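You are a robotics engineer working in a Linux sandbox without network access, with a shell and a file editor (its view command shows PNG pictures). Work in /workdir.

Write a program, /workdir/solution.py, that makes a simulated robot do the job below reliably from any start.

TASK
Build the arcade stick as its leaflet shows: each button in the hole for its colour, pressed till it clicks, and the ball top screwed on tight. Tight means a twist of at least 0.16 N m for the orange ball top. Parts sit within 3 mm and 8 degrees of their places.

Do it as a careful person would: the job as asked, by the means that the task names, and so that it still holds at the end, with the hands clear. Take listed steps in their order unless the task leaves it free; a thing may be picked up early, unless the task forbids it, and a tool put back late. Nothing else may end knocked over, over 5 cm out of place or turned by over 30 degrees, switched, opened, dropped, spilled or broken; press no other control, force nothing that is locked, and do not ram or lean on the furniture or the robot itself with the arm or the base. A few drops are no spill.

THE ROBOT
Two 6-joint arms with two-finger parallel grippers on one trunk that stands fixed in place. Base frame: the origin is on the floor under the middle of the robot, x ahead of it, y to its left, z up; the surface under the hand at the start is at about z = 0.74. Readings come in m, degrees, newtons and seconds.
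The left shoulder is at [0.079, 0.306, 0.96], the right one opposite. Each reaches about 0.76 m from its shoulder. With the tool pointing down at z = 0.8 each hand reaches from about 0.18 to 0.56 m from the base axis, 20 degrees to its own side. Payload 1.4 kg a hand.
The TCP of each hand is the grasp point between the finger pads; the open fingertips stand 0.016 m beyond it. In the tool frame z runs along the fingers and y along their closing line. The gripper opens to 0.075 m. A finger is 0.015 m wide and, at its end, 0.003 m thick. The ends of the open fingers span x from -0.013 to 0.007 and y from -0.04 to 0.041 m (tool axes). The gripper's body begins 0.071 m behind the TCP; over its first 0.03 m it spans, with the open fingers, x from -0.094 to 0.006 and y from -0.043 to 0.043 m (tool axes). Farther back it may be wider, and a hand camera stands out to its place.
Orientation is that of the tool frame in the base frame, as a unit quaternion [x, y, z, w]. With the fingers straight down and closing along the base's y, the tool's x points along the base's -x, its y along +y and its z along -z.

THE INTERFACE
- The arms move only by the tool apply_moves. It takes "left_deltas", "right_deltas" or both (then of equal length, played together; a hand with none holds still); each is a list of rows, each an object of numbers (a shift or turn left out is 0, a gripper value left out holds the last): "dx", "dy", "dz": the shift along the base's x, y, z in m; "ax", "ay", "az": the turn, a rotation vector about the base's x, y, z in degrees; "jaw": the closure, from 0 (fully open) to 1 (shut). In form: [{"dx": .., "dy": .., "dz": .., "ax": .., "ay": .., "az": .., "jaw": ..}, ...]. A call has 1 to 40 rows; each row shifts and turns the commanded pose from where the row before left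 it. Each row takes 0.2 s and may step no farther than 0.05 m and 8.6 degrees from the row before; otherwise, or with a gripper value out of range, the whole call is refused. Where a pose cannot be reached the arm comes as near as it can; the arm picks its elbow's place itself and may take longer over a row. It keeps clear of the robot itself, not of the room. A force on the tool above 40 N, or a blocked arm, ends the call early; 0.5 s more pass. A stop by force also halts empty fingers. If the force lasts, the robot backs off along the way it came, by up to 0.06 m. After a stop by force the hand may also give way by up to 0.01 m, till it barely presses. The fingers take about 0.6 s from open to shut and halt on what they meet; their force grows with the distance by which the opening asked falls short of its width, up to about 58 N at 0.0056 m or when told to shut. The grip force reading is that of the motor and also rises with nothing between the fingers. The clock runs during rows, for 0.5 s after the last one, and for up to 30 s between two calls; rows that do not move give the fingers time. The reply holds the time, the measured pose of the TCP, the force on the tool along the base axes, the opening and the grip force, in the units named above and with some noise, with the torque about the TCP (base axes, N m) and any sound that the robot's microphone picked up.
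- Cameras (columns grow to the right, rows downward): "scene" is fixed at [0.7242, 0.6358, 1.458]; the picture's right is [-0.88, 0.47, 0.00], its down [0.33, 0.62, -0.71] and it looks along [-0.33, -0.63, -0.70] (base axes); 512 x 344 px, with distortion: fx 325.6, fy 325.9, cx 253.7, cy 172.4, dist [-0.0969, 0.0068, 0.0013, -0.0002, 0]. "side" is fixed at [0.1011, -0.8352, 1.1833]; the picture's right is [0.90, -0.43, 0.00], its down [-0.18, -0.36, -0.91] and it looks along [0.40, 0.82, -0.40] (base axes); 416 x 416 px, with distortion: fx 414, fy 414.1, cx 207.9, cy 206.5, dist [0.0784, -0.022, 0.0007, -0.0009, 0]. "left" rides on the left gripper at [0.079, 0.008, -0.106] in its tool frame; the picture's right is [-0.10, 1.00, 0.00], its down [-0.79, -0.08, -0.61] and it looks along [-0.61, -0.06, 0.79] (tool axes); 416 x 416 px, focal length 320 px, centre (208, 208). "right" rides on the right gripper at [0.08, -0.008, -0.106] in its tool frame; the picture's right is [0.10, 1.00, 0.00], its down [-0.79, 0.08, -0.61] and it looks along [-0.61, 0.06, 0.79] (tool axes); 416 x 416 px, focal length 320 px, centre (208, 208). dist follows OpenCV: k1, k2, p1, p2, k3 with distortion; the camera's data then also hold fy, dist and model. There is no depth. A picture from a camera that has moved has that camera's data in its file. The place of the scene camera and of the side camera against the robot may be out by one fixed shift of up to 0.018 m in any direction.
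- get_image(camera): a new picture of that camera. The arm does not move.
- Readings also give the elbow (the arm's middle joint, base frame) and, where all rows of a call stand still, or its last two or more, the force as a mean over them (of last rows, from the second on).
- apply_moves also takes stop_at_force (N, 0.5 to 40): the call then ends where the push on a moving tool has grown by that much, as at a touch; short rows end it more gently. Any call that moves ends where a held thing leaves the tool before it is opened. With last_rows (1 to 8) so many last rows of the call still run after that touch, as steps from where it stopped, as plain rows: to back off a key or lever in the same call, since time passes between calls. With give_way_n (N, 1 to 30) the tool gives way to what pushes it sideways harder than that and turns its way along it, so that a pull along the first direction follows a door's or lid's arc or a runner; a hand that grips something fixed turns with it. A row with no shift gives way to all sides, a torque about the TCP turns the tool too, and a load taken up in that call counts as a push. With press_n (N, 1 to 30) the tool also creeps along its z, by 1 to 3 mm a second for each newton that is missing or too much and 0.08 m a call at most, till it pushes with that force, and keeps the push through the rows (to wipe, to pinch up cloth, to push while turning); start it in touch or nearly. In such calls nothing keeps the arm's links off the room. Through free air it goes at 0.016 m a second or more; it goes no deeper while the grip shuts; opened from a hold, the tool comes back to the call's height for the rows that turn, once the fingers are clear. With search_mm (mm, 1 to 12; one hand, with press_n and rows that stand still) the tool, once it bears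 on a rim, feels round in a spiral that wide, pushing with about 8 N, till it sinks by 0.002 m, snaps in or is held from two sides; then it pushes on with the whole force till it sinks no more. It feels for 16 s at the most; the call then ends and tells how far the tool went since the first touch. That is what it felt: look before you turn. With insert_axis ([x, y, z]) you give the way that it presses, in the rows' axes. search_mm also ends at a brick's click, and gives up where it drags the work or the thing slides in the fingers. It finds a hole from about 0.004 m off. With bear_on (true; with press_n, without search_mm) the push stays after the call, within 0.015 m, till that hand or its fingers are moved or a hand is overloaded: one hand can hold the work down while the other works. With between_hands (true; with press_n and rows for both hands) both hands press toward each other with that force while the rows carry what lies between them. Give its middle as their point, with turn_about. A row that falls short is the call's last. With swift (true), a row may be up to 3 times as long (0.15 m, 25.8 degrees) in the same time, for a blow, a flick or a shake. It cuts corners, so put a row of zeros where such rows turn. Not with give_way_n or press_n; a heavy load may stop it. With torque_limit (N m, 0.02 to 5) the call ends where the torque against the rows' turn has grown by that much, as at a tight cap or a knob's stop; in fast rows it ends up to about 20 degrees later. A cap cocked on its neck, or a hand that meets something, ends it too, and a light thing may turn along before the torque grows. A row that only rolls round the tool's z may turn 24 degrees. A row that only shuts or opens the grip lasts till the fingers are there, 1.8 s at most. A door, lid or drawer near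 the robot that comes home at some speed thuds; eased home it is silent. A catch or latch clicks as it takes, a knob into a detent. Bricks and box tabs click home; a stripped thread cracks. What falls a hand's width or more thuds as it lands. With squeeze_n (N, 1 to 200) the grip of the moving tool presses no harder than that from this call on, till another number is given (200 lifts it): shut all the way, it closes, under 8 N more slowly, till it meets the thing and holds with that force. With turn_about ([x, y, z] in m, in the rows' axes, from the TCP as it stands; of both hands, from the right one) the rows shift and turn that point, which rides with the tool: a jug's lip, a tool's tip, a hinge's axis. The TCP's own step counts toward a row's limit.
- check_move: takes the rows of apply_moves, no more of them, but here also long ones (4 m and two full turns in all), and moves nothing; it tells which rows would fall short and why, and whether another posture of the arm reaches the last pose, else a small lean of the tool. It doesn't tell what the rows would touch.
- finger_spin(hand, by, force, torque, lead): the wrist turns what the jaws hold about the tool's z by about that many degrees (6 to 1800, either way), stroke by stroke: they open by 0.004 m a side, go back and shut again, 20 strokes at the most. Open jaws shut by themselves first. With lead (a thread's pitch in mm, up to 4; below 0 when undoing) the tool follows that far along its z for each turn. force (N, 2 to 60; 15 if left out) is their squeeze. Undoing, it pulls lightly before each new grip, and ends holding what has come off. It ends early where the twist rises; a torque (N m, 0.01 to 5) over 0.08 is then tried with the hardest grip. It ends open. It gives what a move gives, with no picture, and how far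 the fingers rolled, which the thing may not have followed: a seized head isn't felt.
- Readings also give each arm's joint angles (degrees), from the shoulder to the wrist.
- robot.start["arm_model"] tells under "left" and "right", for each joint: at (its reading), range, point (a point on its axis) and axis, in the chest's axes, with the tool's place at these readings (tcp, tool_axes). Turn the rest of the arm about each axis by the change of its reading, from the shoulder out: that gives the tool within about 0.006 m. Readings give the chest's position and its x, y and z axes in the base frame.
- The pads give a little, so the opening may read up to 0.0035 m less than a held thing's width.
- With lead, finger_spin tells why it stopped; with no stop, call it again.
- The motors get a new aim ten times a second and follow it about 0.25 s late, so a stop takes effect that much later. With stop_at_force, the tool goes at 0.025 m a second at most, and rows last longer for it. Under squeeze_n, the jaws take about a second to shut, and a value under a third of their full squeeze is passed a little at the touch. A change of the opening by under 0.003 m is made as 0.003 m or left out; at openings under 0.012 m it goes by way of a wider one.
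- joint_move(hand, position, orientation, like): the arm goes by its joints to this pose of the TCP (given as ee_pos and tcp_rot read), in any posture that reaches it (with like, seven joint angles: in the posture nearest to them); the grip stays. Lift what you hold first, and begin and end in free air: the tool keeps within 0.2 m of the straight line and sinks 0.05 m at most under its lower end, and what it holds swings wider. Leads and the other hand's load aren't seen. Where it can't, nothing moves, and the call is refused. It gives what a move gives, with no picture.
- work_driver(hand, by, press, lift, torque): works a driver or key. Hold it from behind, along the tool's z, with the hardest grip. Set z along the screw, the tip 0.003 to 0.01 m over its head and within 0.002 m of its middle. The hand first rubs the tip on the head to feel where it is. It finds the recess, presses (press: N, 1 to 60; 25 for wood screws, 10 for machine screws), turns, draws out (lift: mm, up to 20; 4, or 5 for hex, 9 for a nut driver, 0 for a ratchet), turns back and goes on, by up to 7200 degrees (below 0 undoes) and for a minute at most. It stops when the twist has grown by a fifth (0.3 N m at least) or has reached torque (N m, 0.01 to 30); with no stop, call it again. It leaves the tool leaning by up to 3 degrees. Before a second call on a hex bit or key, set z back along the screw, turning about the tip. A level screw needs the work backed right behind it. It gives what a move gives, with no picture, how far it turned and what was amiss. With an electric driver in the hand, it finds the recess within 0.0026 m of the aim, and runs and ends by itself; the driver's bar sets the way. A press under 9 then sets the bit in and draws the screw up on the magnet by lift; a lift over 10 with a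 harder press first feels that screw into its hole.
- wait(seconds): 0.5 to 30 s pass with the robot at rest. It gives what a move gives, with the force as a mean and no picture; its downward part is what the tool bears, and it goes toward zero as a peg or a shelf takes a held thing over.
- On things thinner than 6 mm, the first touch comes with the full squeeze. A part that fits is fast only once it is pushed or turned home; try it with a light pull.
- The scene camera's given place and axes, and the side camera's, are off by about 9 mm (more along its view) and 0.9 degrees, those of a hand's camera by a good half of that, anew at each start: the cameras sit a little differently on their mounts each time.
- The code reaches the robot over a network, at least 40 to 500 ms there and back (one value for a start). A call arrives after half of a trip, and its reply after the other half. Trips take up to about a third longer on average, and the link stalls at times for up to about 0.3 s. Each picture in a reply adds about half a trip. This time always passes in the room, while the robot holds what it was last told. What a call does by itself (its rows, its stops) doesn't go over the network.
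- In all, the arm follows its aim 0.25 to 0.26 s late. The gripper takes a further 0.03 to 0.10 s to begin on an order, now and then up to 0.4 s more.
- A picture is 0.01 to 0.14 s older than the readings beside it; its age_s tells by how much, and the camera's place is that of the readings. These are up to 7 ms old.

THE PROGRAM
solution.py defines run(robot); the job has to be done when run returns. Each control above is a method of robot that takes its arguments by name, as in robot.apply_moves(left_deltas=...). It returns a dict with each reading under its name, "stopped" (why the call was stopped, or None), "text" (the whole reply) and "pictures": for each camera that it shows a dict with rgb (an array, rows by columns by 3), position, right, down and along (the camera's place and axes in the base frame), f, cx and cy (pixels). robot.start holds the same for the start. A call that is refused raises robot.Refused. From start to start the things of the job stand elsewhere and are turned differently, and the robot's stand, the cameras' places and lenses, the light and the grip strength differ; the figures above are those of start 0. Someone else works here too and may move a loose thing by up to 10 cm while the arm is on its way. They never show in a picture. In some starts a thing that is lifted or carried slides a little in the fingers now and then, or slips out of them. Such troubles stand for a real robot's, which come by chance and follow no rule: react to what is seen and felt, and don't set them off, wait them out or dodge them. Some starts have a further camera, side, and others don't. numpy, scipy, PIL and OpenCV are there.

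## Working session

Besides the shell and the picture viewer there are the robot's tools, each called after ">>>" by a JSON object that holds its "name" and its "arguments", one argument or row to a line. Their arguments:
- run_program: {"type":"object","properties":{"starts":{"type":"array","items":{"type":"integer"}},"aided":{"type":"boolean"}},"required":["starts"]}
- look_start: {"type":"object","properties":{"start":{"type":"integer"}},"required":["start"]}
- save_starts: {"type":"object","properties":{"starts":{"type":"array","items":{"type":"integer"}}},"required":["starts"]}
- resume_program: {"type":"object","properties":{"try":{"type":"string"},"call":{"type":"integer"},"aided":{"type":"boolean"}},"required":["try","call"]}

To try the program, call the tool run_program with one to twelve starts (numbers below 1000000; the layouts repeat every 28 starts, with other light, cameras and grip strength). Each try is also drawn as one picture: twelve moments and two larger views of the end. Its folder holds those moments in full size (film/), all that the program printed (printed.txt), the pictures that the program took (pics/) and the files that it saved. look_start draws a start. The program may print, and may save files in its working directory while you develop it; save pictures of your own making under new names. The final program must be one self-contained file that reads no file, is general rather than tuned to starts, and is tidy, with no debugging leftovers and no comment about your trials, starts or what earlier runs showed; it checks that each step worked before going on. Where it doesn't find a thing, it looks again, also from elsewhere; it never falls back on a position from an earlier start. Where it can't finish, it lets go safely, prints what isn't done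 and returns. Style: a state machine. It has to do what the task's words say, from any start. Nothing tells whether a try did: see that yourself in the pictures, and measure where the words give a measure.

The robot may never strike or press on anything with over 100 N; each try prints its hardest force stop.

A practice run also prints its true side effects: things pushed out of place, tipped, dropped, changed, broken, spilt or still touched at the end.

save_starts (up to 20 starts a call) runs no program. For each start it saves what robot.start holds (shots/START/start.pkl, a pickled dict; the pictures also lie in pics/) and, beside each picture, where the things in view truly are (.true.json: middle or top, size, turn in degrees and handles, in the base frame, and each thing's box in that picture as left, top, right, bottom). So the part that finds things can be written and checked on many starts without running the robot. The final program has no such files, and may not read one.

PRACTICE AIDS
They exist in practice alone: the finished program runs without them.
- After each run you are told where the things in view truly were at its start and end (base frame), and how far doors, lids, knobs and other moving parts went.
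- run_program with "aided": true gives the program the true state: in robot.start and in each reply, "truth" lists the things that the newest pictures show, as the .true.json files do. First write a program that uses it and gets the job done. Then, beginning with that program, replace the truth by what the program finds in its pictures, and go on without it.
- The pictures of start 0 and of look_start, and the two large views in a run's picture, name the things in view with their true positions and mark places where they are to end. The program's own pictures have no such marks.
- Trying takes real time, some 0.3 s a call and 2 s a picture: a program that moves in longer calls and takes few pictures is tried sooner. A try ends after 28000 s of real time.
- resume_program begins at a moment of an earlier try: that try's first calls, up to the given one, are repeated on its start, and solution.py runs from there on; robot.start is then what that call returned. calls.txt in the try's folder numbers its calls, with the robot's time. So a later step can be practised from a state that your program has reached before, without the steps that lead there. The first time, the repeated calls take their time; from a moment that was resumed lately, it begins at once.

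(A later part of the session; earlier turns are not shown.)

```bash
cd /workdir && ls && wc -l src/*.py && python3 lint.py
```

```text
W.pkl
col.pkl
dev.py
e10.py
e11.py
e12.py
e13.py
e14.py
e6.py
e7.py
e8.py
e9.py
ed.py
g1.py
g2.py
g3.py
g4.py
gb.sh
lab.py
lb.sh
lg.py
lint.py
old
p1.py
p2.py
p3.py
p4.py
p5.py
pics
rows.pkl
runs
shots
solution.py
src
start0
sv.py
t1.py
t10.py
t100.py
t101.py
t102.py
t103.py
t104.py
t105.py
t106.pkl
t106.py
t107.pkl
t107.py
t108.py
t109.py
t11.py
t110.py
t12.py
t13.py
t14.py
t15.py
t16.py
t17.py
t18.py
t19.py
t20.py
t21.py
t22.py
t23.py
t24.py
t25.py
t26.py
t27.py
t28.py
t29.py
t30.py
t31.py
t32.py
t33.py
t34.py
t35.py
t36.py
t37.py
t38.py
t39.py
t40.py
t41.py
t42.py
t43.py
t44.py
t45.py
t46.py
t47.py
t48.py
t49.py
t5.py
t50.py
t51.py
t52.py
t53.py
t54.py
t55.py
t56.py
t57.py
t58.py
t59.py
t6.py
t60.py
t61.py
t62.py
t63.py
t64.py
t65.py
t66.py
t67.py
t68.py
t69.py
t7.py
t70.pkl
t70.py
t70b.py
t70c.py
t71.pkl
t71.py
t72.pkl
t72.py
t72b.py
t73.pkl
t73.py
t74.py
t75.py
t76.py
t77.py
t78.py
t79.py
t8.py
t80.py
t81.pkl
t81.py
t82.py
t83.pkl
t83.py
t84.pkl
t84.py
t85.pkl
t85.py
t86.py
t87.py
t88.py
t89.pkl
t89.py
t9.py
t90.py
t91.py
t92.py
t93.py
t94.py
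t95.py
t96.py
t97.pkl
t97.py
t98.pkl
t98.py
t99.pkl
t99.py
tidy1.py
tools.py
tr.py
tt.py
v
wrap.py
   187 src/m0_head.py
   327 src/m1_arm.py
   345 src/m2_see.py
   268 src/m2b_parts.py
    75 src/m2c_search.py
   310 src/m3_plan.py
    95 src/m4_bench.py
   453 src/m4b_find.py
   356 src/m5_hand.py
   378 src/m6_builder.py
  2794 total
unused globals {'button_step', 'run', '_'}
unused attrs set()
unused methods set()
long [] trailing [] lines 2795 blank3 0
```

```bash
cd /workdir && cat src/m5_hand.py
```

```text
# ---------------------------------------------------------------------------------------------
# What a hand can do

class Setback(Exception):
    """Something did not go as planned."""


HARDEST = 200              # N; asks for the gripper's full force
HELD_UP = 8                # N; an upward force that tells of something under the hand
STILL = np.zeros(6)
PROBE = 10 * MM            # how far a part is sent past a rim, to tell whether it follows
FEELING = 0.5              # N; the push with which a part feels its way in, for each mm of rubbing
TWIST = 0.8 * DEG          # of the palm rest as it feels for its pegs, for each mm of rubbing
FINGERTIP = 16 * MM        # beyond the TCP
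BALL_OPENING = BALL.width + 20 * MM
BALL_TORQUE = 0.3          # N m; well above the 0.16 that make the ball tight
MOST_BALL_TURNS = 7
SHAFT_OPENING = 32 * MM
DRAG_GIVE = 7 * MM         # by which the hand falls behind its readings as it slides the case

# By how much a part may have slid and turned in the fingers, how many poses are tried for that,
# and the edge score that it takes to believe it.
SLIPS = (0, 0, 30, 0), (3 * MM, 2.5 * DEG, 45, 0.1), (3 * MM, 10 * DEG, 90, 0.22)


class Hand:
    """An arm at work on the bench. The part that it holds has its guess in the tool's frame."""

    def __init__(self, arm, bench):
        self.arm, self.bench = arm, bench
        self.part, self.parked, self.tours = None, False, 0
        self.target = None         # the tool's pose at the work that it last set out for

    # -- getting about

    def look(self):
        reply = self.arm.link.call('get_image', camera=self.arm.side)
        return View(reply['pictures'][self.arm.side], self.arm)

    def balls(self, opening=None):
        balls = hand_balls(self.arm, max(self.arm.opening, opening or 0))
        if self.part:
            points = carry(self.part.guess.pose, self.part.shape.hull())
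            balls = np.vstack([balls, np.c_[points, np.zeros(len(points))]])
        return balls

    def expect(self, stopped):
        if stopped:
            raise Setback(f'the {self.arm.side} arm {stopped}')

    def travel(self, pose, opening=None):
        arm, self.parked = self.arm, False
        arm.get_in_step()
        for margin in (18 * MM, 8 * MM):
            path = find_path(arm, arm.q, arm.joints_for(pose), self.balls(opening),
                             self.bench.solids(), margin)
            if path is not None:
                break
        else:
            raise Setback(f'the {arm.side} arm finds no free way')
        self.expect(arm.follow(path, opening=opening))
        if not is_near(arm.command, arm.reading, 25 * MM, 6 * DEG):
            arm.in_step = False
            raise Setback(f'the {arm.side} arm falls short')

    def come_above(self, tool, opening=None, height=HOVER):
        self.target = tool
        self.travel(shift(*way_up(tool) * height) @ tool, opening)

    def way_out(self, height):
        """Joint readings that lift the tool as far as the arm reaches; where the robot's body is
        in the way, they draw it back along the fingers."""
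        arm, pose, paths = self.arm, self.arm.pose, []
        for way in (way_up(pose), unit(UP - pose[:3, 2]), -pose[:3, 2]):
            q = arm.joints_for(rigid(np.eye(3), np.linspace(0, height, 6)[:, None] * way) @ pose)
            q = q[:max(np.cumprod(arm.slack(q) > 0).sum(), 2)]
            paths.append((clearance(arm, q[1:], self.balls(), ROBOT_BODY, 0).min(), q))
        return max(paths, key=lambda path: min(path[0], -2 * MM))[1]

    def rise(self, height=HOVER):
        self.expect(self.arm.follow(self.way_out(height)))

    def station(self, heading, reach, height, pitch):
        """A pose of the tool round the arm's base; the heading counts toward the arm's own side."""
        heading *= np.sign(self.arm.chain.base[1]) * DEG
        place = self.arm.chain.base + [reach * np.cos(heading), reach * np.sin(heading), height]
        return tool_pose(place, heading, pitch * DEG)

    def park(self):
        if not self.parked:
            self.travel(self.station(60, 0.24, 1.0, 0))
            self.parked = True

    def views_from(self, poses):
        """Looks from those of the poses that the hand can get to."""
        for pose in poses:
            try:
                self.travel(pose, None if self.part else FULL_OPENING)
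            except Setback:
                continue
            yield self.look()

    def views_of(self, target, nearest, count):
        self.tours += 1
        return self.views_from(vantages(self.arm, self.balls(FULL_OPENING), self.bench.solids(),
                                        target, nearest, count, self.tours))

    def survey(self, swing):
        """Looks all round from high up; swing (degrees) turns the whole tour."""
        rounds = (0.25, 0.95, -17), (0.24, 1.03, 6), (0.41, 0.97, 12)
        return self.views_from(self.station(heading + swing, *pose)
                               for k, pose in enumerate(rounds)
                               for heading in range(100 - 12 * k, -55, -35)[::(-1) ** k])

    def get_clear(self):
        """Lifts the hand off what it may touch, with its part if it still holds that freely."""
        if self.part and (self.has_lost() or self.part.shape is BALL and self.is_caught()):
            self.part = None
        if not self.part:
            self.arm.grip(self.arm.opening + FINGER_ROOM * (self.arm.read('grip_force') > 2))
        self.arm.follow(self.way_out(np.clip(TABLE + 0.16 - self.arm.pose[2, 3], 0, 0.08)))

    # -- taking and leaving parts

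    def watch(self, part, drift):
        """Measures a loose part anew; the camera may have drifted by these steps (columns)."""
        points = carry(part.guess.pose, part.shape.hull())
        view = unobstructed(self.look(), self.bench, points, part)
        drift = transfer(view.eye, part.guess.pose[:3, 3]) @ drift
        part.guess = part.guess.widened(drift * np.repeat([[1], [0]], 3, 0))
        if part.shape is not REST and view.shows(view.project(points), 2, BY_THING).mean() < 0.6:
            return
        fit = fit_part(view, part.shape, part.guess)
        outline = carry(fit.seen, part.shape.hull())
        coloured = has_colour(view, outline, LOOKS[part.name][0], 'wood')
        if fit.merit < (0.38 if part.shape is REST else 0.15 if coloured else 0.27):
            self.bench.loose.remove(part)
            raise Setback(f'the {part.name} is not where it was seen')
        part.guess = fit

    def take(self, part, tool):
        arm, shape = self.arm, part.shape
        grasp, up = invert(part.guess.pose) @ tool, way_up(tool)
        self.come_above(tool, shape.width + FINGER_ROOM)
        self.watch(part, np.c_[arm.doubt(arm.q), columns(3 * MM, 3 * MM, 0, 0, 0, 0)])
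        for height in (18 * MM, 0, 0, 0, 0):
            target = shift(*up * height) @ part.guess.pose @ grasp
            if length(target[:3, 3] - arm.pose[:3, 3]) > 2 * MM:
                self.expect(arm.descend(target, up if height else UP))
                self.watch(part, arm.play(arm.q))
            if arm.read('wrist_force')[2] > HELD_UP:
                break
        if length((part.guess.pose @ grasp - arm.pose)[:3, 3]) > 7 * MM:
            raise Setback(f'the hand does not get at the {part.name}')
        self.bench.loose.remove(part)
        self.expect(arm.grip(0, squeeze_n=HARDEST))
        if not shape.width / 2 < arm.opening < shape.width + 2 * MM:
            raise Setback(f'the fingers have missed the {part.name}')
        inside = squared(shape, part.guess.carried(invert(arm.pose)))
        self.part = Part(part.name, shape, loosened(shape, inside, 0.6 * MM, DEG))
        self.rise()

    def has_lost(self):
        return self.arm.opening < self.part.shape.width / 2

    def held_in(self, view, blind=False):
        """The held part as the view shows it; failing that and if blind, as it is thought to be."""
        part, shape = self.part, self.part.shape
        if self.has_lost():
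            raise Setback(f'the {part.name} has slipped out')
        fits, merits = [], []
        for slide, tilt, draws, handicap in SLIPS:
            guess = loosened(shape, part.guess, slide, tilt).carried(view.tool)
            fits.append(fit_part(view, shape, guess, draws))
            merits.append(fits[-1].merit - handicap)
        best = np.argmax(merits)
        if fits[best].score < 0.2:
            if blind:
                return part.guess.carried(view.tool)
            raise Setback(f'the {part.name} cannot be made out in the fingers')
        if best:
            part.guess = loosened(shape, fits[best].carried(invert(view.tool)), 0.6 * MM, DEG)
        return fits[best]

    def try_other_foot(self):
        """Takes another side of the held ball for the one with the hole, which may lie hidden."""
        guess = self.part.guess
        pitch = 45 * DEG * (tilt_of(guess.pose) > np.pi - 22 * DEG)
        turned = invert(tool_pose(np.zeros(3), 0, pitch))
        guess.pose = shift(*self.part.place) @ turned @ shift(*-BALL.middle)

    def let_go(self):
        part, self.part = self.part, None
        self.expect(self.arm.grip(part.shape.width + FINGER_ROOM))
        self.rise()

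    def lay_down(self):
        """Lowers the part on to whatever is under it, and lets go."""
        self.arm.descend(shift(z=TABLE - self.arm.pose[2, 3]) @ self.arm.pose, stop_at_force=5)
        self.let_go()

    def set_down(self, tool):
        """Sets the part on the table, where it would be with the tool at this pose."""
        arm, part = self.arm, self.part
        spot = tool @ part.guess.pose
        self.come_above(tool)
        view = self.look()
        inside = invert(view.tool) @ self.held_in(view, blind=True).pose
        self.expect(arm.descend(shift(z=-3 * MM) @ spot @ invert(inside)))
        left = displaced(spot, step_between(spot, arm.pose @ inside) * [1, 1, 0, 0, 0, 1])
        guess = Guess(left, columns(MM, MM, 0.5 * MM, 0, 0, 2 * DEG * (part.shape is REST)))
        steady = part.shape is REST or part.shape is not BALL and tilt_of(left) < DEG
        self.bench.loose.append(Part(part.name, part.shape, guess, studied=steady))
        self.let_go()

    # -- fitting parts

    def aim(self, step):
        """Looks at the held part and the case. Returns the tool's pose, as a function of the
        part's height, that has the part above its seat."""
        view = self.look()
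        held = self.held_in(view)
        case = case_in(view.without([carry(held.seen, step.shape.hull())]), self.bench)
        if case is None or case.sought > 30 and case.share < 0.5:
            raise Setback('the case is not where it was seen')
        likes = step.seat(case.pose, 0) @ step.shape.likes
        seat = likes[(likes[:, :3, :3] * held.pose[:3, :3]).sum((1, 2)).argmax()]
        if step.shape is not REST:
            seat = seat @ turn('z', bearing((invert(seat) @ held.pose)[:3, 0]))
        tool = seat @ invert(held.pose) @ view.tool
        q = self.arm.joints_for(shift(z=step.release) @ tool)[None]
        if self.arm.slack(q) < 0 or clearance(self.arm, q, hand_balls(self.arm, self.arm.opening),
                                              self.bench.solids()) < -3 * MM:
            raise Setback(f'the {step.name} has shifted too far in the fingers')
        return lambda height: shift(z=height) @ tool

    def feel_in(self, tool_at, rim, widths):
        """Lowers the part on to a rim and, if need be, rubs it about there. True once past it."""
        arm, rows, inside = self.arm, np.arange(1, 41), self.part.guess.pose
        past = tool_at(rim - PROBE / 3)[2, 3]
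        for width in widths:
            if width:
                swell = width * np.sin(rows * np.pi / 40)
                spiral = swell * MM * np.exp(2j * np.pi * rows / 7 + 1j * width)
                twists = swell * TWIST * (self.part.shape is REST) * np.sin(2 * np.pi * rows / 11)
                poses = tool_at(rim) @ inside @ turn('z', twists) @ invert(inside)
                poses = shift(spiral.real, spiral.imag) @ poses
                self.expect(arm.bear(poses, -FEELING * width * UP))
            self.expect(arm.descend(tool_at(rim - PROBE)))
            if arm.pose[2, 3] < past:
                return True
            if width == widths[0]:
                past = min(past, arm.pose[2, 3] - PROBE / 4)
        return False

    def is_caught(self):
        """Whether the held part stays where it is under a light pull."""
        before = self.arm.pose
        self.expect(self.arm.go(shift(z=12 * MM) @ before, stride=3 * MM))
        return self.arm.pose[2, 3] - before[2, 3] < 4 * MM

    def insert(self, step, tool):
        """Puts the part into its seat, where it would be let go with the tool at this pose."""
        arm, top = self.arm, step.rims[0]
        above = shift(z=top - step.release) @ tool
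        self.come_above(tool, height=top - step.release + 25 * MM)
        for widths in ((0, 3, 4.5), (0, 4, 6), (0, 5, 7)):
            self.expect(arm.descend(shift(z=12 * MM) @ above))
            tool_at = self.aim(step)
            past = all(self.feel_in(tool_at, rim, widths[step.shape is REST:]) for rim in step.rims)
            if past or step.shape is BALL and self.is_caught():
                self.expect(arm.descend(tool_at(step.release)))
                return self.let_go()
            above = tool_at(top)
            self.expect(arm.go(shift(z=22 * MM) @ above, stride=5 * MM))
        raise Setback(f'the {step.name} does not go in')

    def press(self, tool):
        """Presses with the shut fingers, harder and harder. True once something has clicked."""
        arm = self.arm
        lowest_edge = np.clip(35 * MM * tool[2, 0], -6 * MM, 6 * MM)
        tool = tool @ shift(x=lowest_edge)
        self.come_above(tool, 0, 20 * MM)
        self.expect(arm.descend(tool))
        arm.link.sounds.clear()
        for force in (15, 21, 28):
            ramp = force * np.r_[np.linspace(0, 1, 8), 1, 1, 0.6, 0.3, 0]
            self.expect(arm.bear(np.tile(tool, (len(ramp), 1, 1)), -ramp[:, None] * UP))
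            if clicked := any('snap' in sound or 'click' in sound for sound in arm.link.sounds):
                break
        self.rise(35 * MM)
        return clicked

    def come_to(self, tool, opening):
        """Goes down to a pose that is meant against the case; returns the correction needed."""
        self.come_above(tool, opening)
        case = case_in(self.look(), self.bench)
        if case is None or case.sought > 30 and case.share < 0.5:
            raise Setback('the case is not where it was seen')
        correction = case.pose @ invert(self.bench.case)
        self.expect(self.arm.descend(correction @ tool))
        return correction

    def screw(self, stroke):
        """Turns the ball, stroke by stroke, till its twist stops two strokes in a row early on."""
        arm, reached, turned, stops = self.arm, len(stroke) // 2, 0, 0
        stroke = arm.joints_for(self.come_to(stroke[reached], BALL_OPENING) @ stroke)
        while stops < 2:
            if turned > MOST_BALL_TURNS * 360 * DEG:
                raise Setback('the ball top does not get tight')
            arm.get_in_step()
            self.expect(arm.follow(stroke[:reached + 1:2][::-1], swing=8.3 * DEG))
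            self.expect(arm.rows([STILL], opening=0, squeeze_n=HARDEST))
            if abs(arm.opening - BALL.width) > 6 * MM:
                raise Setback('the fingers have missed the ball top')
            stopped = arm.follow(stroke, torque_limit=BALL_TORQUE) or ''
            reached = length(stroke - arm.q).argmin()
            arm.grip(BALL_OPENING)
            if 'torque' not in stopped and 'left the tool' not in stopped:
                self.expect(stopped)
            stops = stops + 1 if 'torque' in stopped and reached * HEADING_STEP < 40 * DEG else 0
            turned += max(reached * HEADING_STEP, 40 * DEG)
        self.rise()

    def drag(self, tool, way):
        """Slides the case over the table by its shaft, pulling harder till it has come along."""
        arm = self.arm
        self.come_to(tool, SHAFT_OPENING)
        self.expect(arm.grip(0, squeeze_n=HARDEST))
        if not 3 * MM < arm.opening < 17 * MM:
            raise Setback('the fingers have missed the shaft')
        start, way = arm.pose, way + DRAG_GIVE * unit(way)
        for force in np.arange(0, 20, 1.5):
            self.expect(arm.bear((shift(*way) @ start)[None], force * unit(way), stride=3 * MM))
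            if (arm.pose - start)[:3, 3] @ unit(way) > length(way) - 2 * MM:
                break
        self.expect(arm.grip(SHAFT_OPENING))
        self.rise()


def squared(shape, inside):
    """The guess at a part in the tool's frame, once the pads have centred and squared it."""
    middle, rotation = carry(inside.pose, shape.middle[None])[0], inside.pose[:3, :3]
    across = rotation @ unit(rotation[1] * shape.faces)
    swing = np.r_[0, -middle[1], 0, np.cross(across, [0, 1, 0])]
    swing = transfer(middle, inside.pose[:3, 3]) @ swing
    return Guess(displaced(inside.pose, swing), inside.doubt * np.c_[[1, 0, 1, 1, 1, 1]])


def loosened(shape, inside, slide, tilt):
    """The guess at a held part that may have slid between the pads and turned about their line."""
    pivot = transfer(carry(inside.pose, shape.middle[None])[0], inside.pose[:3, 3])
    return inside.widened(columns(slide, min(slide, 0.3 * MM), slide, 0, 0, 0),
                          pivot @ columns(0, 0, 0, min(tilt, DEG / 2), tilt, min(tilt, DEG / 2)))
```

```bash
cd /workdir && cat src/m1_arm.py
```

```text
# ---------------------------------------------------------------------------------------------
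# The arms: kinematics, calibration and motion

LEAST_BEND = 14 * DEG      # with a straighter elbow, the arm does not come to rest


class Chain:
    """The nominal kinematics of an arm. Points in the arm's plane are complex: reach + i height."""

    def __init__(self, start, side):
        model = start['arm_model'][side]
        joints = [0, 1, 3, 4, 5, 6]
        chest = rigid(np.transpose(start['chest axes']), start['chest position'])
        points = carry(chest, np.array(model['point'])[joints])
        sense = np.array([-np.sign(model['axis'][0][2]), 1, 1, 1, 1, 1])
        at = np.array(model['at'])[joints] * sense * DEG
        axis = chest[:3, :3] @ model['axis'][5]
        wrist = points[4] + axis * ((points[5] - points[4]) @ axis)
        self.limits = np.sort(np.array(model['range'])[joints].T * sense * DEG, axis=0)
        self.base = points[0] * [1, 1, 0]
        flat = carry(turn('z', at[0]), np.vstack([points[1:4], wrist]) - self.base) @ [1, 0, 1j]
        self.shoulder = flat[0]
        self.links = np.diff(flat) * np.exp(1j * np.cumsum(at[1:4]))
        self.straight = np.angle(self.links[1] / self.links[0])    # the elbow's angle at full reach
        self.span = abs(self.links[:2]).sum()
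        self.first_pose = chest @ rigid(np.transpose(model['tool_axes']), model['tcp'])
        self.hand = -carry(invert(self.first_pose), wrist[None])[0]

    def flat_joints(self, q):
        """The elbow, the forearm's end and the wrist's middle in the arm's plane."""
        return self.shoulder + np.cumsum(self.links * np.exp(-1j * np.cumsum(q[..., 1:4], -1)), -1)

    def joint_places(self, q):
        flat, heading = self.flat_joints(q), -q[..., :1]
        return self.base + np.stack([flat.real * np.cos(heading), flat.real * np.sin(heading),
                                     flat.imag], -1)

    def forward(self, q):
        return (rigid(np.eye(3), self.joint_places(q)[..., 2, :]) @ turn('z', -q[..., 0])
                @ turn('y', q[..., 1:4].sum(-1) - np.pi) @ turn('x', q[..., 4] - np.pi / 2)
                @ turn('z', q[..., 5]) @ FINGERS_DOWN @ shift(*self.hand))

    def inverse(self, pose, least_bend=0.0):
        """The joint angles for a pose; out of reach, those with the elbow at its least bend."""
        wrist = pose[..., :3, 3] - pose[..., :3, :3] @ self.hand - self.base
        q1 = -np.arctan2(wrist[..., 1], wrist[..., 0])
        m = turn('z', q1) @ pose @ FINGERS_DOWN
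        total = np.arctan2(m[..., 0, 2], m[..., 2, 2]) + np.pi
        q5 = np.pi / 2 - np.arcsin(np.clip(m[..., 1, 2], -1, 1))
        q6 = np.arctan2(m[..., 1, 0], m[..., 1, 1])
        upper, fore, last = self.links
        span = length(wrist[..., :2]) + 1j * wrist[..., 2] - last * np.exp(-1j * total)
        span = span - self.shoulder
        bend = (abs(span) ** 2 - abs(upper) ** 2 - abs(fore) ** 2) / (2 * abs(upper * fore))
        q3 = self.straight + np.arccos(np.clip(bend, -1, np.cos(least_bend)))
        q2 = np.angle((upper + fore * np.exp(-1j * q3)) / span)
        return np.stack([q1, q2, q3, total - q2 - q3, q5, q6], -1)

    def fold(self, q):
        """The share of its full span that the arm loses by the bend of its elbow."""
        return 1 - np.cos((q[..., 2] - self.straight) / 2)

    def refolded(self, q, fold):
        """The joint angles with another fold, which moves the hand along the line of the arm."""
        upper, fore = abs(self.links[:2]) / self.span
        change = self.straight + 2 * np.arccos(1 - fold) - q[..., 2]
        return q + change[..., None] * [0, -fore, 1, -upper, 0, 0]

    def slack(self, q):
        """How far the joints are from their limits, and the elbow from being nearly straight."""
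        to_limits = np.minimum(q - self.limits[0], self.limits[1] - q).min(-1)
        return np.minimum(to_limits, (q[..., 2] - self.straight - LEAST_BEND) / 2)

    def gravity(self, q):
        """Rough torques (N m) of the arm's weight on its joints 2 to 5."""
        elbow, forearm, wrist = np.moveaxis(self.flat_joints(q).real, -1, 0)
        lean, roll = q[..., 1:4].sum(-1), q[..., 4]
        hand = wrist + 0.069 * np.sin(lean) * np.sin(roll)
        joints = [self.shoulder.real, elbow, forearm]
        masses = [(1.0, (joints[0] + elbow) / 2), (0.9, (elbow + forearm) / 2),
                  (0.4, (forearm + wrist) / 2), (1.05, hand)]
        torques = [sum(m * (r - joints[k]) for m, r in masses[k:]) for k in range(3)]
        return 9.81 * np.stack(torques + [-1.05 * 0.069 * np.cos(lean) * np.cos(roll)], -1)


# What lies between an arm's readings and its true pose: a step of its base, offsets of its six
# joints, the give of joints 2 to 5 per N m, and a step of its camera on the tool.
BASE, OFFSETS, GIVE, MOUNT = slice(0, 6), slice(6, 12), slice(12, 16), slice(16, 22)
ERROR_MEAN = np.r_[0, 0, 0, 0, -0.9 * DEG, 0, np.zeros(6),
                   np.array([0.05, 0.02, 0.33, 0.65]) * DEG, np.zeros(6)]
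ERROR_SPREAD = np.r_[[4 * MM] * 3, np.array([0.25, 0.4, 0.4]) * DEG,
                     np.array([0.4, 0.5, 0.4, 3.3, 1.8, 3.0, 0.02, 0.04, 0.12, 0.15]) * DEG,
                     [5 * MM] * 3, [0.5 * DEG] * 3]
UNMODELLED = np.r_[[0.4 * MM] * 3, [0.07 * DEG] * 3]
BACKLASH = 0.1 * DEG
CAMERA_PLACES = {'left': (0.0795, 0.0078, -0.1063), 'right': (0.0795, -0.0078, -0.1063)}
STIFFNESS = np.array([80, 80, 80, 10, 10, 10])   # of the joints' servos, N m per radian


class Arm:
    """One arm. Poses are true ones unless they are called readings."""

    def __init__(self, link, side):
        self.link, self.side = link, side
        self.chain = Chain(link.state, side)
        camera = camera_pose(link.state['pictures'][side])
        on_tool = invert(self.chain.first_pose) @ camera
        self.given_mount = rigid(on_tool[:3, :3], CAMERA_PLACES[side])
        # The pictures give the camera's place with a small, fixed offset against the readings.
        self.picture_offset = (camera - self.chain.first_pose @ self.given_mount)[:3, 3]
        self.pivot = tool_pose(self.chain.base + [0.29, 0, 0.8], 0, 0)
        self.errors, self.error_spread = ERROR_MEAN.copy(), np.diag(ERROR_SPREAD)
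        self.sightings, self.finger_fit, self.calibrated = [], None, False
        self.gains = np.ones(3)        # for the camera's red, green and blue
        self.command, self.in_step = self.reading, False
        self.shunned = []      # poses of the tool at which something has gone wrong

    # -- the error model

    def bent(self, q, errors):
        give = errors[..., GIVE] * self.chain.gravity(q)
        return q + errors[..., OFFSETS] + np.pad(give, [(0, 0)] * (give.ndim - 1) + [(1, 1)])

    def base_pose(self, errors):
        """The arm's base, which is set so that the tool is about right at the pivot."""
        there = self.chain.forward(self.bent(self.chain.inverse(self.pivot), errors))
        return (displaced(rigid(np.eye(3), self.pivot[:3, 3]), errors[..., BASE])
                @ rigid(np.eye(3), -there[..., :3, 3]))

    def strain(self, q, base):
        """The shift of the base along the arm, as a share of its span. The elbow has to make up
        for it, so the hand stays short of its readings as the elbow gets straight."""
        end = self.chain.joint_places(q)[..., 1, :]
        moved = (base[..., :3, :3] @ end[..., None])[..., 0] + base[..., :3, 3]
        along = unit(end - self.chain.base - self.chain.shoulder.imag * UP)
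        return 0.9 * abs(((moved - end) * along).sum(-1)) / self.chain.span

    def true_pose(self, q, errors=None, strained=1.0):
        errors = self.errors if errors is None else errors
        base, q = self.base_pose(errors), self.bent(q, errors)
        fold = self.chain.fold(q)
        fold = fold + strained * self.strain(q, base) ** 2 / (4 * np.maximum(fold, 0.005))
        return base @ self.chain.forward(self.chain.refolded(q, fold))

    def joints_for(self, pose):
        """The joint readings at which the tool truly has the pose."""
        base = self.base_pose(self.errors)
        wanted = self.chain.inverse(invert(base) @ pose)
        fold, strain = self.chain.fold(wanted), self.strain(wanted, base)
        fold = (fold + np.sqrt(np.maximum(fold ** 2 - strain ** 2, 0))) / 2
        wanted = self.chain.refolded(wanted, fold)
        q = wanted - self.errors[OFFSETS]
        for _ in range(2):
            q = q + wanted - self.bent(q, self.errors)
        return q

    def slack(self, q):
        bent = self.bent(q, self.errors)
        farthest = 2 * np.arccos(1 - self.strain(bent, self.base_pose(self.errors)) / 2)
        bend = bent[..., 2] - self.chain.straight - np.maximum(farthest, 10 * DEG)
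        return np.minimum(self.chain.slack(q), bend / 2)

    def mount(self, errors=None):
        return displaced(self.given_mount, (self.errors if errors is None else errors)[..., MOUNT])

    def camera(self, q, errors=None):
        return self.true_pose(q, errors) @ self.mount(errors)

    def play(self, q):
        """Steps of the camera (as columns) that the error model cannot foresee."""
        camera, tool = self.camera(q)[:3, 3], self.true_pose(q)[:3, 3]
        stretch = np.r_[self.true_pose(q, strained=1.25)[:3, 3] - tool, 0, 0, 0]
        return np.c_[transfer(tool, camera) * UNMODELLED, stretch,
                     transfer(self.chain.base, camera)[:, 5] * BACKLASH]

    def doubt(self, q):
        """Steps of the camera (as columns) that span all that is unknown about its pose."""
        trials = self.camera(q, self.errors + 0.1 * self.error_spread.T)
        return np.c_[10 * step_between(self.camera(q), trials).T, self.play(q)]

    def calibrate(self, case, case_spread):
        """Fits the errors to the sightings of case and fingers; returns the case's pose."""
        q = np.array([s.q for s in self.sightings])
        seen = case @ np.array([s.camera for s in self.sightings])
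        weights = np.array([np.linalg.inv(np.linalg.cholesky(s.noise)) for s in self.sightings])
        spread = np.r_[ERROR_SPREAD, case_spread]
        mean = np.r_[ERROR_MEAN, np.zeros(6)]

        def misfits(x):
            x = x * spread + mean
            moved = displaced(case, x[:, None, 22:]) @ invert(case) @ seen
            steps = step_between(moved, self.camera(q, x[:, None, :22]))
            steps = (weights @ steps[..., None])[..., 0]
            if self.finger_fit is None:
                return steps
            mount, weight = self.finger_fit
            fingers = step_between(mount, self.mount(x[:, :22])) @ weight.T
            return np.concatenate([steps, fingers[:, None]], 1)

        x = np.zeros(len(mean))
        for tolerance in (1e4, 1e4, 100, 30, 30, 30):
            trials = misfits(x + 1e-3 * np.eye(len(x) + 1, len(x), -1))
            trust = 1 / np.sqrt(1 + (trials[0] ** 2).sum(-1, keepdims=True) / tolerance)
            slope = ((trials[1:] - trials[0]) * trust / 1e-3).reshape(len(x), -1)
            information = slope @ slope.T + np.eye(len(x))
            x = x - np.linalg.solve(information, slope @ (trials[0] * trust).ravel() + x)
        self.errors = (x * spread + mean)[:22]
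        self.error_spread = ERROR_SPREAD[:, None] * np.linalg.cholesky(
            np.linalg.inv(information)[:22, :22])
        self.misfits = length(trials[0])
        self.calibrated = (self.misfits < 4).sum() > max(5, 0.7 * len(self.misfits))
        return displaced(case, x[22:] * case_spread)

    # -- readings

    def read(self, name):
        return self.link.state[f'{self.side}_{name}']

    @property
    def reading(self):
        return rigid(Rotation.from_quat(self.read('tcp_rot')).as_matrix(), self.read('ee_pos'))

    @property
    def q(self):
        return self.chain.inverse(self.reading)

    @property
    def pose(self):
        return self.true_pose(self.q)

    @property
    def opening(self):
        return self.read('gripper_width')

    # -- motion

    def rows(self, steps, opening=None, **options):
        """Plays steps of the commanded pose; returns why they were stopped, if they were.

        The robot rounds each row, so what is lost in one is made up in the next.
        """
        rows, wanted, command = [], self.command, self.command
        for step in steps:
            wanted = displaced(wanted, step)
            reachable = self.chain.forward(self.chain.inverse(wanted, LEAST_BEND))
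            row = np.rint(step_between(command, reachable) / ROW_UNITS / ROW_GRAIN) * ROW_GRAIN
            command = displaced(command, row * ROW_UNITS)
            rows.append(dict(zip(('dx', 'dy', 'dz', 'ax', 'ay', 'az'), row.round(4).tolist())))
        if opening is not None:
            rows[0]['jaw'] = float(np.clip(1 - opening / FULL_OPENING, 0, 1))
        for first in range(0, len(rows), 40):
            reply = self.link.call('apply_moves', **{f'{self.side}_deltas': rows[first:first + 40]},
                                   **options)
            stopped = reply['stopped'] or 'out of reach' in reply['text'] and 'falls short'
            if stopped:
                self.command, self.in_step = self.reading, False
                return stopped
        self.command = command
        return None

    def get_in_step(self):
        """In free air, makes the robot's commanded pose and the one kept here the same again."""
        if not self.in_step:
            self.command = self.reading
            self.link.call('joint_move', hand=self.side, position=self.read('ee_pos'),
                           orientation=self.read('tcp_rot'), like=self.read('joint angles'))
            self.in_step = True

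    def follow(self, path, stride=40 * MM, swing=7 * DEG, **options):
        """Goes through the joint readings of the path."""
        steps, last = [], self.command
        for pose in self.chain.forward(np.atleast_2d(path)):
            step = step_between(last, pose)
            count = int(max(length(step[:3]) / stride, length(step[3:]) / swing)) + 1
            steps += [step / count] * count
            last = pose
        return self.rows(steps, **options)

    def go(self, pose, **options):
        """Commands a pose nearby; friction leaves the tool a little short of it."""
        return self.follow(self.joints_for(pose), **options)

    def descend(self, pose, up=UP, **options):
        """Goes on down slowly, first on to the line that leads up from the pose. The tool keeps
        its lag, so it ends at the pose."""
        step = step_between(self.reading, self.chain.forward(self.joints_for(pose)))
        count = max(int(abs(step[2]) / (2.5 * MM)), 1) + 1
        level = step - np.r_[up * step[2] / up[2], 0, 0, 0]
        early = min(count, int(max(length(level[:3]) / (2 * MM), length(level[3:]) / DEG)) + 1)
        steps = [(step - level) / count + level * (k < early) / early for k in range(count)]
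        return self.rows(steps, **options)

    def bear(self, poses, forces, **options):
        """Goes through poses at which the tool is held up, and pushes there with the forces."""
        q = self.joints_for(poses)
        nudged = self.chain.forward(q[:, None] + 1e-4 * np.eye(6))[..., :3, 3]
        levers = (nudged - self.chain.forward(q)[:, None, :3, 3]) / 1e-4
        torques = (levers @ np.asarray(forces)[..., None])[..., 0]
        return self.follow(q + torques / STIFFNESS, **options)

    def grip(self, opening, **options):
        """Works the fingers where the tool is, with no pull left in the joints."""
        lag = step_between(self.command, self.reading)
        count = int(max(length(lag[:3]) / (30 * MM), length(lag[3:]) / (7 * DEG))) + 1
        self.rows([lag / count] * count)
        return self.rows([np.zeros(6)], opening=opening, **options)


ROW_UNITS = np.array([1, 1, 1, DEG, DEG, DEG])
ROW_GRAIN = np.repeat([1e-4, 0.01], 3)
FULL_OPENING = 75 * MM


class Link:
    """The robot, with its newest readings and what its microphone has picked up."""

    def __init__(self, robot):
        self.robot, self.state, self.sounds = robot, dict(robot.start), []

    def call(self, name, **arguments):
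        reply = getattr(self.robot, name)(**arguments)
        self.state.update(reply)
        if reply.get('heard'):
            self.sounds.append(str(reply['heard']))
        return reply
```

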